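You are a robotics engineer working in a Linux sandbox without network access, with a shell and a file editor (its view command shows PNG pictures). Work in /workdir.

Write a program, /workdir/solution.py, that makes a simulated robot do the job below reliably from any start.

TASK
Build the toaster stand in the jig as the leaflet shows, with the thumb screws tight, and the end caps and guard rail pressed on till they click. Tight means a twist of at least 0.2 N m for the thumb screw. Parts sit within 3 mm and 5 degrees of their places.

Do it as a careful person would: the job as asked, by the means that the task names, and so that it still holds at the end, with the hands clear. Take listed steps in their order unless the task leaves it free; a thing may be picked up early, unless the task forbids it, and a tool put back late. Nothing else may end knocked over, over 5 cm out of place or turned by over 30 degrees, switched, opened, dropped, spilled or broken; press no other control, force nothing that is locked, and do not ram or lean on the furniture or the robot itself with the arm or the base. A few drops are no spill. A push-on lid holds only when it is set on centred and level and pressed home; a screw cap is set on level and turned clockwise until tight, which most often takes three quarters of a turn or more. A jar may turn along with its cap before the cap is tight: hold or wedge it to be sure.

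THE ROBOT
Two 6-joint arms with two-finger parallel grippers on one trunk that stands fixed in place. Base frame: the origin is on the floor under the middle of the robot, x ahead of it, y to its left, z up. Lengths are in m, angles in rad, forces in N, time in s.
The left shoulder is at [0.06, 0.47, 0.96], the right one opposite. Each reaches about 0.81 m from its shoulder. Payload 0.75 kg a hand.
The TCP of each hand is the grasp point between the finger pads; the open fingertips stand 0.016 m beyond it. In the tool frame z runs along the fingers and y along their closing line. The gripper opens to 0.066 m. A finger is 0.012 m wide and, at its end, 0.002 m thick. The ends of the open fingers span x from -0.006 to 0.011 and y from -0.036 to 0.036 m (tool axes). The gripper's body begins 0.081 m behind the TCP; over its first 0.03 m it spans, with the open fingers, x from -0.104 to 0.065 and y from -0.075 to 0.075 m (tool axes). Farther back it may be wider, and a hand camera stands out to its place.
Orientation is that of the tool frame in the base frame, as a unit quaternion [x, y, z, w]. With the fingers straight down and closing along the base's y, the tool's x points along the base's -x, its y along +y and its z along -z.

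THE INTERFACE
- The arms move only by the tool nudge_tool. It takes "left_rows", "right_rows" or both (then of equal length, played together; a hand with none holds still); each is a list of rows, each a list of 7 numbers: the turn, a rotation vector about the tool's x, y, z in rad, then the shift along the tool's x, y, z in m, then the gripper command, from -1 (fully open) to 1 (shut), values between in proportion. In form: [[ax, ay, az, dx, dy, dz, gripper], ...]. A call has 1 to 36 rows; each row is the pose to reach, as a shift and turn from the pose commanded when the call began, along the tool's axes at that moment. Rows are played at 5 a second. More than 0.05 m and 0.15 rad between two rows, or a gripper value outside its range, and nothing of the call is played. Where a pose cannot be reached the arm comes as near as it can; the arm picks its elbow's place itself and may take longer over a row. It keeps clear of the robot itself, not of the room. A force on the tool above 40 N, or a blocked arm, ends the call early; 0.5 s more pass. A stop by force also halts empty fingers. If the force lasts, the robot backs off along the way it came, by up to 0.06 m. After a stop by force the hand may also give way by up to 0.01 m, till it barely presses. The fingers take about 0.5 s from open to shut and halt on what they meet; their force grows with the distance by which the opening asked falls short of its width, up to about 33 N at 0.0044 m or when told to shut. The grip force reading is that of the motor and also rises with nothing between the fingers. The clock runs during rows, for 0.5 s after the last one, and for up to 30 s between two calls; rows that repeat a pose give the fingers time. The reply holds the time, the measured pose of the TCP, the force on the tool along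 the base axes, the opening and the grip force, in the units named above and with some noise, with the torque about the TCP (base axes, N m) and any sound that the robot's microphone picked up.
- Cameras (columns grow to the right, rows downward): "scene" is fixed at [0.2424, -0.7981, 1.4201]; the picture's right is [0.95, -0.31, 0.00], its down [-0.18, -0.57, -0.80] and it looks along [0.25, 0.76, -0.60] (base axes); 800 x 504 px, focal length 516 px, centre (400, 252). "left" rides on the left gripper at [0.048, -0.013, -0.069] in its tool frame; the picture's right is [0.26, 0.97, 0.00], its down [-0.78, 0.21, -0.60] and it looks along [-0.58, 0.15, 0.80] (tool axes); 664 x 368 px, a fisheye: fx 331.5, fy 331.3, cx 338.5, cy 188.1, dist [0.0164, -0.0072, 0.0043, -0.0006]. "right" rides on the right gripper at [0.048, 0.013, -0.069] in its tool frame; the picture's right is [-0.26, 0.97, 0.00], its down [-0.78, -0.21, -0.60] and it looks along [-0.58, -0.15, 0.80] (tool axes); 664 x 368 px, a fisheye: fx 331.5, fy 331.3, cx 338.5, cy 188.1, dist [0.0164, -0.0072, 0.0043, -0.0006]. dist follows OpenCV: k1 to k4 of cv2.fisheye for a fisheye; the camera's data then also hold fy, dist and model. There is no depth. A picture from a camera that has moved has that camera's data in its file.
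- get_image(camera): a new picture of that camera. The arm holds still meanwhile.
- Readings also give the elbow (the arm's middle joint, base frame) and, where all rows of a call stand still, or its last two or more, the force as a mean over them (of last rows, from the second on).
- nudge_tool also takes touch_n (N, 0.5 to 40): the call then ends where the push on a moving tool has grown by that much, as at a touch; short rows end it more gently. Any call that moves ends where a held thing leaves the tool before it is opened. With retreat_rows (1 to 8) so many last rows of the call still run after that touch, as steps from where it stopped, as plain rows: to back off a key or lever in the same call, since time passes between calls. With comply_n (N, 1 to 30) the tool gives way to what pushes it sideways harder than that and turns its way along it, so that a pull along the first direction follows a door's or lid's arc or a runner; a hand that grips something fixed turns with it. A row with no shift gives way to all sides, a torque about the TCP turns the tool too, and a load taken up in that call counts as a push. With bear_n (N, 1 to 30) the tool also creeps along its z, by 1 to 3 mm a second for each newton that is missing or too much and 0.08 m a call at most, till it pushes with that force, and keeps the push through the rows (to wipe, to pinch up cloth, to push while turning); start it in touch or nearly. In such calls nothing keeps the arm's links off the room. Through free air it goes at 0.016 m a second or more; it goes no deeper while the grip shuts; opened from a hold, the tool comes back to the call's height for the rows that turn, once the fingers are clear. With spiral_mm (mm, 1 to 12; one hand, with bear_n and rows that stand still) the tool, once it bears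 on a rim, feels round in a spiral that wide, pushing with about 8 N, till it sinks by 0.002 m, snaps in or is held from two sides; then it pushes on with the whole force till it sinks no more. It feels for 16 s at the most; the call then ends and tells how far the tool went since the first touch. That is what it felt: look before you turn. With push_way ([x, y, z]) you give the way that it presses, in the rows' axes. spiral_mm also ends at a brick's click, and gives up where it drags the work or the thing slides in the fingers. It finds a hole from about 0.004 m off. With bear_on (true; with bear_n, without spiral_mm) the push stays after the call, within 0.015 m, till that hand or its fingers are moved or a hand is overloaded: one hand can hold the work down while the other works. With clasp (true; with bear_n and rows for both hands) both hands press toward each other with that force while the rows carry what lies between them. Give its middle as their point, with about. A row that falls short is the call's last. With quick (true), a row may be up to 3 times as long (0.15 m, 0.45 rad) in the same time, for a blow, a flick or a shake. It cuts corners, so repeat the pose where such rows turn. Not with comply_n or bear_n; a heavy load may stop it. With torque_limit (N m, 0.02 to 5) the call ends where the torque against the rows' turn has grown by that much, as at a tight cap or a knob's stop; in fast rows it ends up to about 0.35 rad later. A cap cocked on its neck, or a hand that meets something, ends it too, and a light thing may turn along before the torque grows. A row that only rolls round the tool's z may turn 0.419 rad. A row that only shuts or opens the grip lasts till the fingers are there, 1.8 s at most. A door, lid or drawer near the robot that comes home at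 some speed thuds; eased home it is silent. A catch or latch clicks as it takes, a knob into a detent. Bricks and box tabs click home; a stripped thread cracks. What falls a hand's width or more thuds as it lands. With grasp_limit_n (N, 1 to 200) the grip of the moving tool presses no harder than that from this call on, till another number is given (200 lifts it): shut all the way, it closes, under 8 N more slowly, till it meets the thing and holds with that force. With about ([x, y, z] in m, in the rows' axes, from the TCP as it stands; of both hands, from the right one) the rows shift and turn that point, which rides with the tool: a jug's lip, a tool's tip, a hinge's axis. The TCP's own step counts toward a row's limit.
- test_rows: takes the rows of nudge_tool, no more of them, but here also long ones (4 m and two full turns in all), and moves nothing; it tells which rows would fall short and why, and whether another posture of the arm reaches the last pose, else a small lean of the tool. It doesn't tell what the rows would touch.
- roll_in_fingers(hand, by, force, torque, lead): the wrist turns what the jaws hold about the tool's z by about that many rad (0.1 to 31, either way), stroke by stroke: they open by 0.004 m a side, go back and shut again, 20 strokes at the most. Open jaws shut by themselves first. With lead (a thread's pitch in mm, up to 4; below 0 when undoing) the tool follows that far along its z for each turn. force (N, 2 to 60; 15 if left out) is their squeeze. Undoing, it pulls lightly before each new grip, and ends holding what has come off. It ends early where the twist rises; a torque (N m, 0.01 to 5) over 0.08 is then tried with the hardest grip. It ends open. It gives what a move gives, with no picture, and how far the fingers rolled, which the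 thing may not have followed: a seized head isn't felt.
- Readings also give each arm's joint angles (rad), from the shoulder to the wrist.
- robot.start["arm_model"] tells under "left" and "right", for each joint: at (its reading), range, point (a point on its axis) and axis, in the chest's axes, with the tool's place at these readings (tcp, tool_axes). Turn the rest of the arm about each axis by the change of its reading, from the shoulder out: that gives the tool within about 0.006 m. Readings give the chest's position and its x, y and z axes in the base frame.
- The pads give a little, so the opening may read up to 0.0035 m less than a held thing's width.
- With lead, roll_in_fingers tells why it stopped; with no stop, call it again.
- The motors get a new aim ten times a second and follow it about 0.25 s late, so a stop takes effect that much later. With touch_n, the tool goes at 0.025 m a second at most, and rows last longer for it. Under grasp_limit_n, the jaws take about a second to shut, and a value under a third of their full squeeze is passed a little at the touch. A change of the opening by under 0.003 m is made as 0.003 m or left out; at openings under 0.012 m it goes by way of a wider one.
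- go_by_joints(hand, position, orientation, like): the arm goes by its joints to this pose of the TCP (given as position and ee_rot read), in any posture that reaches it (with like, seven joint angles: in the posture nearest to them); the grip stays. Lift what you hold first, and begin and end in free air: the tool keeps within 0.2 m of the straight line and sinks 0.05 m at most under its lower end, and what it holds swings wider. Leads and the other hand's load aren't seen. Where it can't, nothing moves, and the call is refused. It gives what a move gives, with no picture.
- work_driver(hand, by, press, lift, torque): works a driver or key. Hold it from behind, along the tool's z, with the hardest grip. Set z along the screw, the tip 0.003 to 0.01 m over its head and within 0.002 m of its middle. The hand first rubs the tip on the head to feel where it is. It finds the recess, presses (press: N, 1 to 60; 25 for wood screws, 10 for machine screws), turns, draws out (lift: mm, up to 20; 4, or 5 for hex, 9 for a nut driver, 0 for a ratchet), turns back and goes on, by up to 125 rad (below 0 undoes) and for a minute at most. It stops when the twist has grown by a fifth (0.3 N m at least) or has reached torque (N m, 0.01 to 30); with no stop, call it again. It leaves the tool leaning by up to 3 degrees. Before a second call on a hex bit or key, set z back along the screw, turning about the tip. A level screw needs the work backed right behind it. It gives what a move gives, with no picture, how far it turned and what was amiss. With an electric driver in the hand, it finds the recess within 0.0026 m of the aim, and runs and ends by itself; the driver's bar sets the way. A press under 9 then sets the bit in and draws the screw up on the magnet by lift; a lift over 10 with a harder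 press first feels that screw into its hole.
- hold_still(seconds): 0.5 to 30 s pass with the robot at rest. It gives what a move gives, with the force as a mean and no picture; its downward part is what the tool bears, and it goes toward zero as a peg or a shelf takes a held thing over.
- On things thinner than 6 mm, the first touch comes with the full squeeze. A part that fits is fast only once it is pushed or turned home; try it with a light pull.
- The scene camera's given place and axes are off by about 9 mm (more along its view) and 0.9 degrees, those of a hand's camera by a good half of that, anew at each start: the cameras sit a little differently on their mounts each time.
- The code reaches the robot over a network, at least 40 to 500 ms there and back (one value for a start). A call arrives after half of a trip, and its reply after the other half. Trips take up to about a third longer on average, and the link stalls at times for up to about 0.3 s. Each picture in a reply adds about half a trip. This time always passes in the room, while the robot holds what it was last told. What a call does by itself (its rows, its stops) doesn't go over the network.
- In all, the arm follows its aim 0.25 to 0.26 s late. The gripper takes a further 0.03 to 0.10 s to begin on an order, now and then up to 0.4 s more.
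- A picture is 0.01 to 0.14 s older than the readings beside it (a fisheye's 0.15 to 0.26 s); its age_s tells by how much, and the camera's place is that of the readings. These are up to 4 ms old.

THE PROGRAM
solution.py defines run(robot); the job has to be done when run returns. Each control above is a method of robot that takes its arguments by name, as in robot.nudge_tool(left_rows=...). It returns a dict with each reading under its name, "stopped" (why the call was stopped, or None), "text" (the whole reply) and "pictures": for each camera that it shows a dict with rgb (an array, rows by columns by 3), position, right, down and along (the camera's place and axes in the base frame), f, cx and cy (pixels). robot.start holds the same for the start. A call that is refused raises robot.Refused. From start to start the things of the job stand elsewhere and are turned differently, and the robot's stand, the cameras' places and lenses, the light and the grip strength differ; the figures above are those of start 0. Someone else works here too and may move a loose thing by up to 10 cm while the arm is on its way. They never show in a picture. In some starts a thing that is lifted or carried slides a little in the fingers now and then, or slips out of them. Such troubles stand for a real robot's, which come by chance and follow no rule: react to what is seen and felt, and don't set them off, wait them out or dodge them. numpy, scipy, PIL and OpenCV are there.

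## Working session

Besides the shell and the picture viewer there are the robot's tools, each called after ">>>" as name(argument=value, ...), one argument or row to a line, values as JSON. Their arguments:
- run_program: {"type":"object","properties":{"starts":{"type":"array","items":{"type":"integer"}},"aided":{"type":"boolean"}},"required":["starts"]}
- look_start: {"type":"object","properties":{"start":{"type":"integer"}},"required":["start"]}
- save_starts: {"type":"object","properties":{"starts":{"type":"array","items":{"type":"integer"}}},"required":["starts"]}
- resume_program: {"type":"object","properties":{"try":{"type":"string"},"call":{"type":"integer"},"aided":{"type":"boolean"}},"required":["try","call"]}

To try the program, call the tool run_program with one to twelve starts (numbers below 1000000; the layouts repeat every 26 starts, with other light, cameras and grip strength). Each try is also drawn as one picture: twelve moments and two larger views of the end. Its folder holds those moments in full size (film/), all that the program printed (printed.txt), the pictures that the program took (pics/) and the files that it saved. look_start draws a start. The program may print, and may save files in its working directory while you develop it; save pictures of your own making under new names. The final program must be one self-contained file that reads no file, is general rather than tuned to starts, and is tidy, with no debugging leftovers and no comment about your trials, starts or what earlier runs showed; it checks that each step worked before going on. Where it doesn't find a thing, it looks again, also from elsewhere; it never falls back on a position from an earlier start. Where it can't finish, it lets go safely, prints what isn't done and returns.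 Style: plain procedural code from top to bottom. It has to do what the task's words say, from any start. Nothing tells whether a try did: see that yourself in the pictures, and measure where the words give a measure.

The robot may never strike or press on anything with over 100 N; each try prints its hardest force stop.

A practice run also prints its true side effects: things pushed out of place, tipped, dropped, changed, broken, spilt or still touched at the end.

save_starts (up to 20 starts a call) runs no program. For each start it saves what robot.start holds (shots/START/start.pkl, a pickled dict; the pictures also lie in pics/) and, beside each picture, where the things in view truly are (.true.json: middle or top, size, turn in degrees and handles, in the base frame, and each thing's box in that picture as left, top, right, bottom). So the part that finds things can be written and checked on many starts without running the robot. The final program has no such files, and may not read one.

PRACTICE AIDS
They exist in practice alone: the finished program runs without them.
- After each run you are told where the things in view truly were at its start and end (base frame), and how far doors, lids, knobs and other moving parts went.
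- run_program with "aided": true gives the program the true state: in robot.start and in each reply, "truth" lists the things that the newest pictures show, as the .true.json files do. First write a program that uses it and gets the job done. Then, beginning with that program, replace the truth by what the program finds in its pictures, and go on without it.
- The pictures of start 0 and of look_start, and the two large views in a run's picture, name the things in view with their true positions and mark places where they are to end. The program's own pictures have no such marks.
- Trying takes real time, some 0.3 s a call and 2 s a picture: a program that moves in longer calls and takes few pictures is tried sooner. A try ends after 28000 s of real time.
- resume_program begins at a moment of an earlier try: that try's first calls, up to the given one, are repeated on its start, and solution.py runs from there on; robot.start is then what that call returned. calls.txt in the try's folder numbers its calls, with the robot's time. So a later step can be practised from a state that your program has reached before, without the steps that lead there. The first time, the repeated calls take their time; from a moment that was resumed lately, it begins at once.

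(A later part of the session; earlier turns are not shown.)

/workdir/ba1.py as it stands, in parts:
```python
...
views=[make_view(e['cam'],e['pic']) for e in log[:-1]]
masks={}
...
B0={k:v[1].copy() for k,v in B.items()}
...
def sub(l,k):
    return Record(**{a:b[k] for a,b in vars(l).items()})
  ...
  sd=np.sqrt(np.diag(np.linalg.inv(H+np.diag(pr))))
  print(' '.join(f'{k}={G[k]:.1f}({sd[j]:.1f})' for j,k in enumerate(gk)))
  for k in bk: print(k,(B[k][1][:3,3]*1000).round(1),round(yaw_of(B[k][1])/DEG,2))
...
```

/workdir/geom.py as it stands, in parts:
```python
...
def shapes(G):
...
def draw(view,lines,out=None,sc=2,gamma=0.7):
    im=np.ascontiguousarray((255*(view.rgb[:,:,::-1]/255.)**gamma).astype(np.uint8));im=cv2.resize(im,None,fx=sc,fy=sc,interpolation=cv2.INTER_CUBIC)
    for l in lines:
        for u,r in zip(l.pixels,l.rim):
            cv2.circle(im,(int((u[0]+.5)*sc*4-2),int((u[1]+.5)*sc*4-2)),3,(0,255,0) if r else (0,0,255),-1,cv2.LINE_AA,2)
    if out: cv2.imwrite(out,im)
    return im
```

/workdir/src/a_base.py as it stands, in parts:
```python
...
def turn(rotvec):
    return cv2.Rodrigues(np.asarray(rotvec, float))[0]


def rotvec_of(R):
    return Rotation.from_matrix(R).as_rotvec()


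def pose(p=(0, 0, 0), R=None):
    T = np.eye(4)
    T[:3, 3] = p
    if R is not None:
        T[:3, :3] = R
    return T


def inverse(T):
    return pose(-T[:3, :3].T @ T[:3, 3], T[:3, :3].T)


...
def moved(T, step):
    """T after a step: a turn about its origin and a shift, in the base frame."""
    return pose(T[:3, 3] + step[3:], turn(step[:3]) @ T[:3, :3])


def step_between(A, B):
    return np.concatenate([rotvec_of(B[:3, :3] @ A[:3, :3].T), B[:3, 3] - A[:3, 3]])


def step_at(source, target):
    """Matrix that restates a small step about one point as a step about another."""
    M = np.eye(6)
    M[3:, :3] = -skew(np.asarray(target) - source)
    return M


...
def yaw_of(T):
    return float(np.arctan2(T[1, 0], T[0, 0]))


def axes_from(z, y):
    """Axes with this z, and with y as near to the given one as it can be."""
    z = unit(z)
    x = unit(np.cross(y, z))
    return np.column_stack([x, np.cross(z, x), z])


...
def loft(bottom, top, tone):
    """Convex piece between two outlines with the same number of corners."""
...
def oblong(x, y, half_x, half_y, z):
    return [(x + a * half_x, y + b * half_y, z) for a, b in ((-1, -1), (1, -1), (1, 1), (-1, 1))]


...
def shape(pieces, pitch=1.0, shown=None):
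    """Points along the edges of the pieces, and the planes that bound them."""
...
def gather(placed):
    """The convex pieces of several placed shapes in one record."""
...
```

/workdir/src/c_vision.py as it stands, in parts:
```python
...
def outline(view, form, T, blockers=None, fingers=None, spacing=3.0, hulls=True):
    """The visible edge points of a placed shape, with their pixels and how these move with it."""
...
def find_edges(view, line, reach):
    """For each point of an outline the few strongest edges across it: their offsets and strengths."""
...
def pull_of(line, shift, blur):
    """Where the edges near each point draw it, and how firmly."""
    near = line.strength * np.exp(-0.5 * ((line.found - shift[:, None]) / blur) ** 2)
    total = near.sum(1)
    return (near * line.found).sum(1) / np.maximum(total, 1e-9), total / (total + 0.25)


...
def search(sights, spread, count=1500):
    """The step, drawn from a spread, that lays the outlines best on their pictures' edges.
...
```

View /workdir/v/c.png

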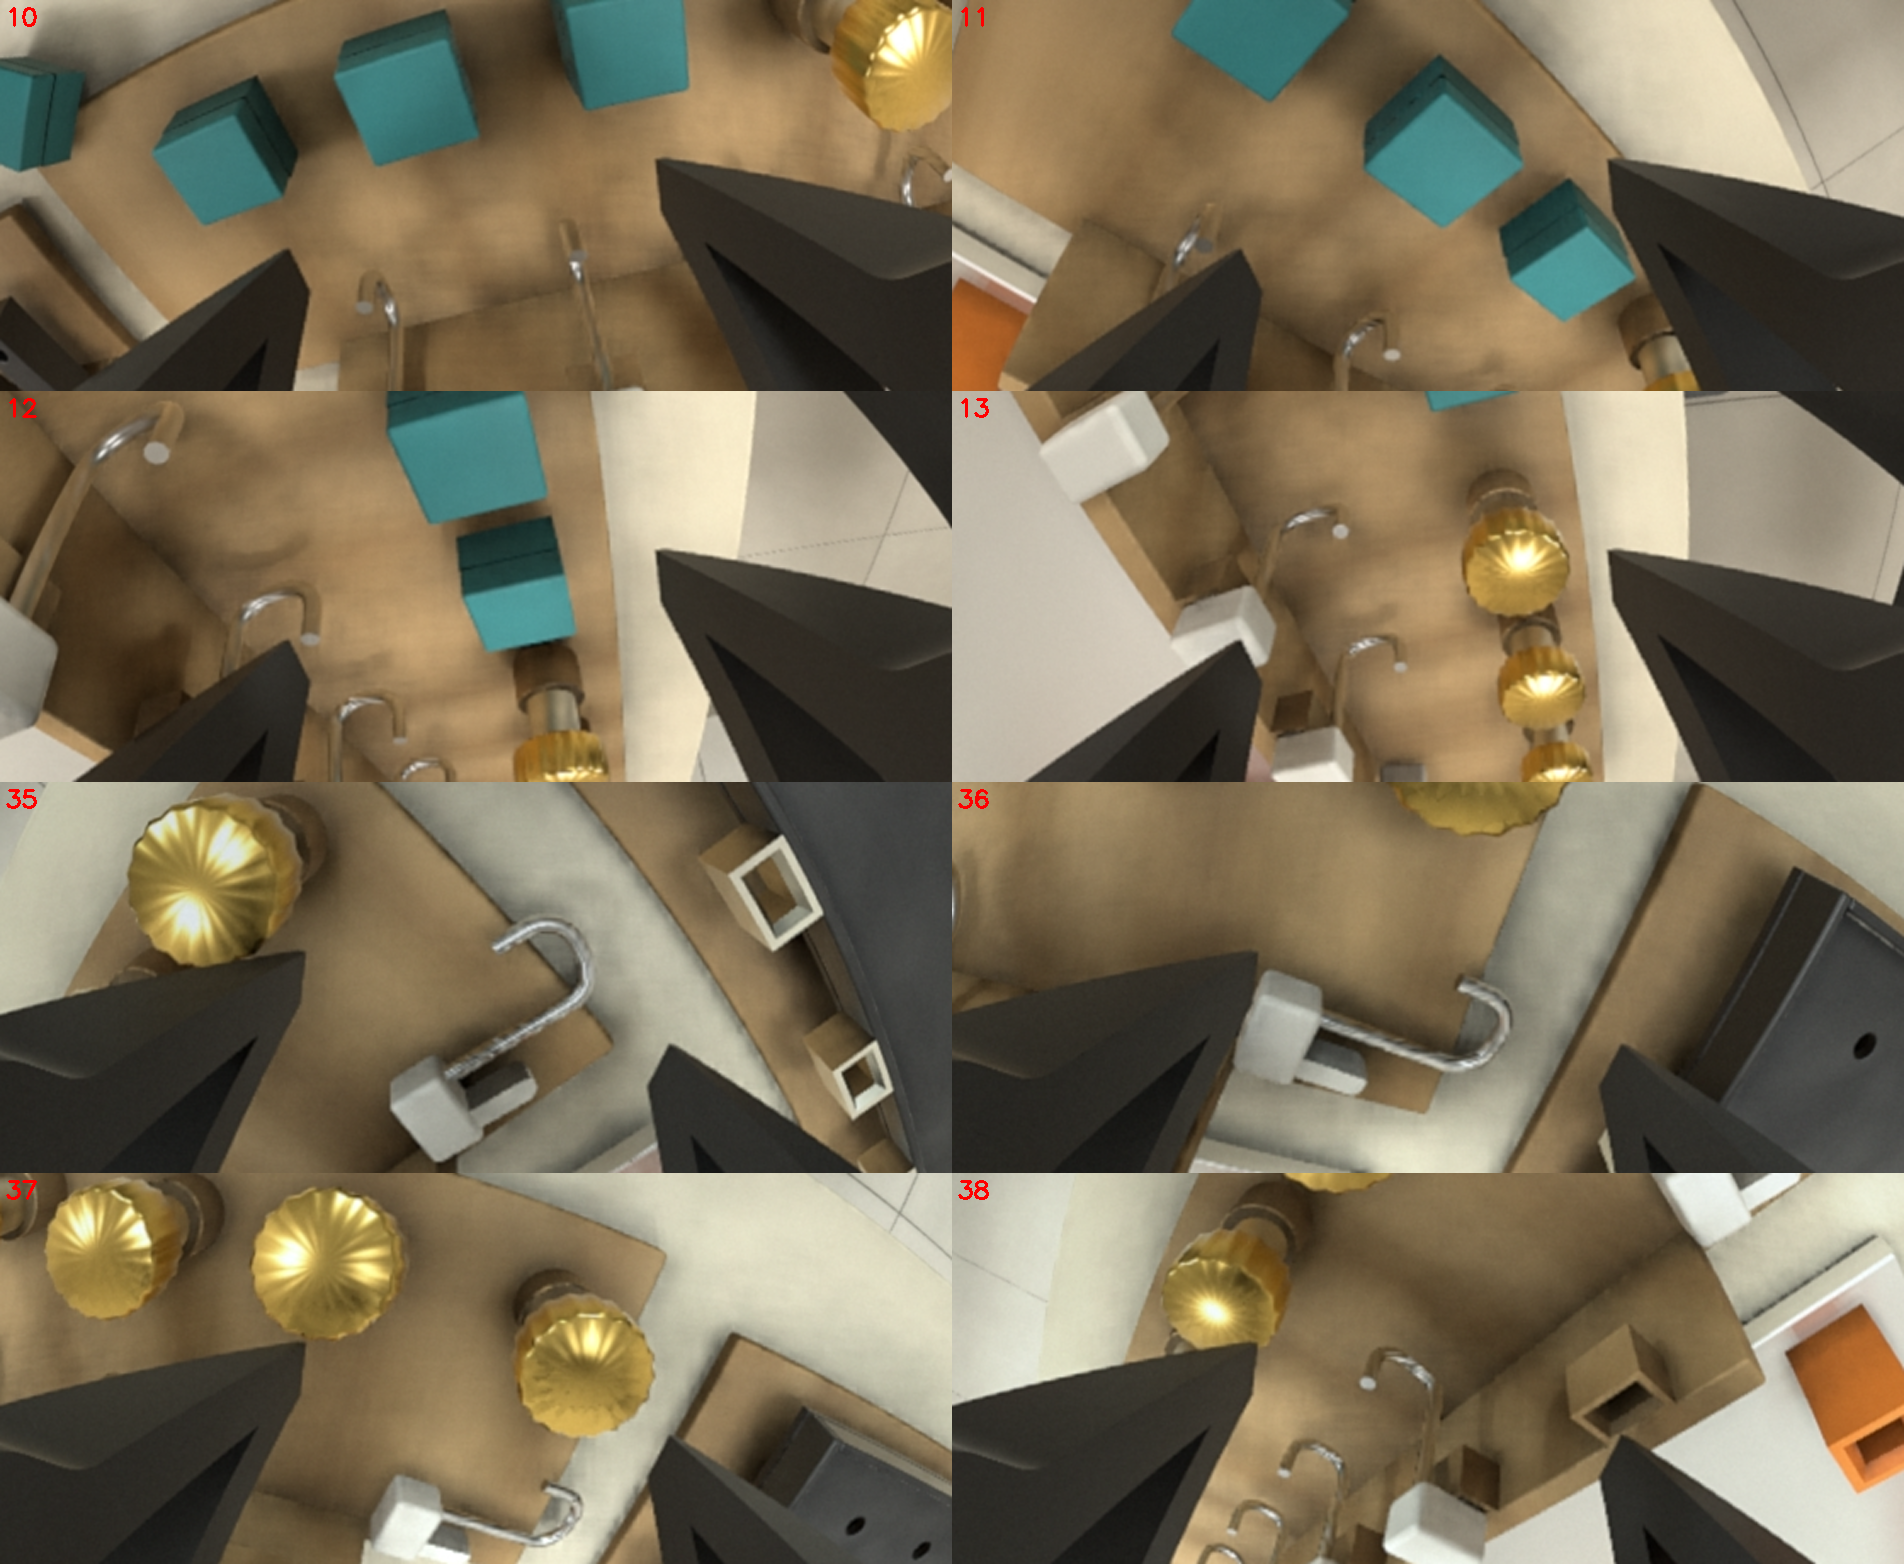

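```bash
cd /workdir; cat > ba2.py <<'E'
from ba1 import *
G1,B1,P,intr=pickle.load(open('ba1.pkl','rb'))
S1=shapes(G1)
for v,p in zip(views,P): v.pose=p
G=dict(hx0=-13,hx1=5,hy=7,hz=13,tx=3,ty=5,tz=13,tz2=16,tx2=2,ty2=3.5,wx=-10,wr=1.75,wb=10,wz=32,we=26,kr=12.5,k0=14,k1=27,cr=6,sr=3,sl=12,br=8,bh=21,cw=11,ch=18)
def sh(G):
    g=Record(**G);S={}
    path=[(g.wx,0,0)]+[(g.wx-g.wb+g.wb*np.cos(t),0,-g.wz-g.wb*np.sin(t)) for t in np.linspace(0,np.pi,7)]+[(g.wx-2*g.wb,0,-g.we)]
    S['hook']=shape([box((g.hx0+g.hx1)/2,0,(g.hx1-g.hx0)/2,g.hy,0,g.hz,'white'),box(0,0,g.tx,g.ty,-g.tz,0,'white'),loft(oblong(0,0,g.tx2,g.ty2,-g.tz2),oblong(0,0,g.tx,g.ty,-g.tz),'white')]+[rod(a,b,g.wr,'steel') for a,b in zip(path,path[1:])],.7)
    S['screw']=shape([rod((0,0,g.k0),(0,0,g.k1),g.kr,'brass'),rod((0,0,0),(0,0,g.k0),g.cr,'steel'),rod((0,0,-g.sl),(0,0,0),g.sr,'steel'),rod((0,0,-14.5),(0,0,g.bh-23),g.br,'wood')],.7)
    S['cap']=shape([box(0,0,g.cw,g.cw,0,g.ch,'teal')],.7)
    return S
T=B1['ptray2'][1];print(T[:3,3],yaw_of(T)/DEG)
B={f'h{k}':['hook',T@pose(np.array([71,50*k,59])*MM)] for k in(-2,-1,0,1)}
B.update({f's{k}':['screw',T@pose(np.array([0,153-46*k,23])*MM)] for k in range(4)})
B.update({f'c{k}':['cap',T@pose(np.array([0,-32-40*k,9])*MM)] for k in range(4)})
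R=axes_from([0.15,-1,0.0],[0,0,1]);R=turn(Z*0)@R
B['lying']=['hook',pose((.384,.103,.756),turn(Z*-11*DEG)@axes_from(-Y,Z))]
ids=[11,12,13,23,28,29,30,33,34,35,36,37,38]
def blk(S): return gather([(S[s],T) for s,T in B.values()]+[(S1[s],T) for k,(s,T) in B1.items() if k!='ptray'])
def ln(i,S,k,block,sp=2.5):
    v=views[i];l=outline(v,S[B[k][0]],B[k][1],block,spacing=sp)
    return sub(l,~masks[v.camera][l.pixels[:,1].round().astype(int),l.pixels[:,0].round().astype(int)])
S=sh(G);block=blk(S)
for k in B:
  for sc in (1,.4):
    sp=np.diag(np.array([5*DEG,5*DEG,10*DEG,.005,.005,.002] if k=='lying' else [.01,.01,.02,.002,.004,.001])**2)*sc**2
    B[k][1]=moved(B[k][1],search([(views[i],ln(i,S,k,None if k=='lying' else block),np.eye(6)) for i in ids],sp,3000))
gk=list(G);bk=list(B);nG=len(gk);nB=len(bk);n=nG+6*nB+6*len(ids);Gp=dict(G);B0={k:v[1].copy() for k,v in B.items()}
for it,blur in enumerate([4,4,3,3,3,2,2,2,1.5,1.5,1,1,.8,.8]):
    S=sh(G);block=blk(S);dS={s:[] for s in S}
    for j,k in enumerate(gk):
        G2=dict(G);G2[k]+=1e-5;S2=sh(G2)
        for s in S:
            if S2[s].points.shape==S[s].points.shape:
                d=(S2[s].points-S[s].points)/1e-5
                if 1e-6<np.abs(d).max()<.01: dS[s].append((j,d))
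    H=np.zeros((n,n));b=np.zeros(n)
    for ii,i in enumerate(ids):
        v=views[i]
        for k in bk:
            l=ln(i,S,k,block)
            if not len(l.index): continue
            s,T=B[k];find_edges(v,l,int(blur*2.5)+1);t,w=pull_of(l,np.zeros(len(l.index)),blur)
            J=np.zeros((len(t),n));o=nG+6*bk.index(k);J[:,o:o+6]=l.rate
            o=nG+6*nB+6*ii;J[:,o:o+6]=-l.rate@step_at(v.pose[:3,3],T[:3,3])
            for j,d in dS[s]: J[:,j]=(l.rate[:,3:]*(d[l.index]@T[:3,:3].T)).sum(1)
            w=w/4;H+=J.T@(J*w[:,None]);b+=J.T@(w*t)
    pr=np.r_[[1/2.**2]*nG,np.concatenate([1/np.array([10*DEG]*3+[.005]*3 if k=='lying' else [.3*DEG,(3 if k[0]=='h' else .3)*DEG,2*DEG,.002,.002,.0003])**2 for k in bk]),([1/(.05*DEG)**2]*3+[1/.0003**2]*3)*len(ids)]
    r=np.r_[[Gp[k]-G[k] for k in gk],np.concatenate([step_between(B[k][1],B0[k]) for k in bk]),np.concatenate([step_between(views[i].pose,P[i]) for i in ids])]
    d=np.linalg.solve(H+np.diag(pr),b+pr*r)*(1.4 if blur>1 else 1)
    for j,k in enumerate(gk): G[k]+=d[j]
    for j,k in enumerate(bk): B[k][1]=moved(B[k][1],d[nG+6*j:nG+6*j+6])
    for ii,i in enumerate(ids): views[i].pose=moved(views[i].pose,d[nG+6*nB+6*ii:][:6])
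sd=np.sqrt(np.diag(np.linalg.inv(H+np.diag(pr))))
print(' '.join(f'{k}={G[k]:.1f}({sd[j]:.1f})' for j,k in enumerate(gk)))
for k in bk: print(k,((inverse(B1['ptray2'][1])@B[k][1])[:3,3]*1000).round(1),(rotvec_of(B[k][1][:3,:3])/DEG).round(1))
ims=[draw(views[i],[ln(i,S,k,block,4) for k in bk],sc=1.7)[:400,100:1050] for i in (12,13,35,36,37,38)]
cv2.imwrite('v/c.png',np.vstack([np.hstack(ims[i:i+2]) for i in range(0,len(ims),2)]))
E
time python ba2.py
```

```text
[ 0.30917877 -0.03850636  0.74000485] -0.15527480500436636
hx0=-14.5(0.1) hx1=4.4(0.1) hy=6.8(0.1) hz=12.8(0.1) tx=2.6(0.1) ty=5.3(0.2) tz=16.6(0.1) tz2=16.0(2.0) tx2=2.0(2.0) ty2=3.5(2.0) wx=-11.1(0.1) wr=0.1(0.0) wb=9.6(0.1) wz=32.0(0.1) we=26.0(2.0) kr=12.5(0.0) k0=15.3(0.2) k1=26.8(0.2) cr=7.2(0.1) sr=3.0(2.0) sl=12.0(2.0) br=9.9(0.1) bh=22.7(0.2) cw=10.8(0.0) ch=18.0(0.2)
h-2 [  70.7 -103.4   58.5] [-0.  -1.1 -0.1]
h-1 [ 70.9 -51.2  59.5] [ 0.2 -3.   0.5]
h0 [71.1 -1.2 59.6] [ 0.1 -3.2 -0.5]
h1 [71.2 49.2 59.7] [-0.1 -2.5  0.4]
s0 [  0.  153.4  22.5] [-0.1 -0.3 -0.4]
s1 [ -0.5 106.9  22.8] [-0.2  0.   0.3]
s2 [-0.1 60.7 22.7] [ 0.4  0.3 -0. ]
s3 [-0.5 14.1 22.5] [ 0.  -0.1  0.2]
c0 [ -0.5 -33.4   7.6] [-0.2  0.  -0.6]
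c1 [ -0.5 -75.2   7.5] [ 0.   0.  -0.3]
c2 [  -0.2 -117.6    6.6] [ 0.1  0.3 -0. ]
c3 [   0. -152.    9.] [-0.  -0.  -0.2]
lying [ 73.2 139.8  15.7] [ 81.9 -10.4  -6.8]
real	0m20.428s
user	0m19.767s
sys	0m0.607s
```

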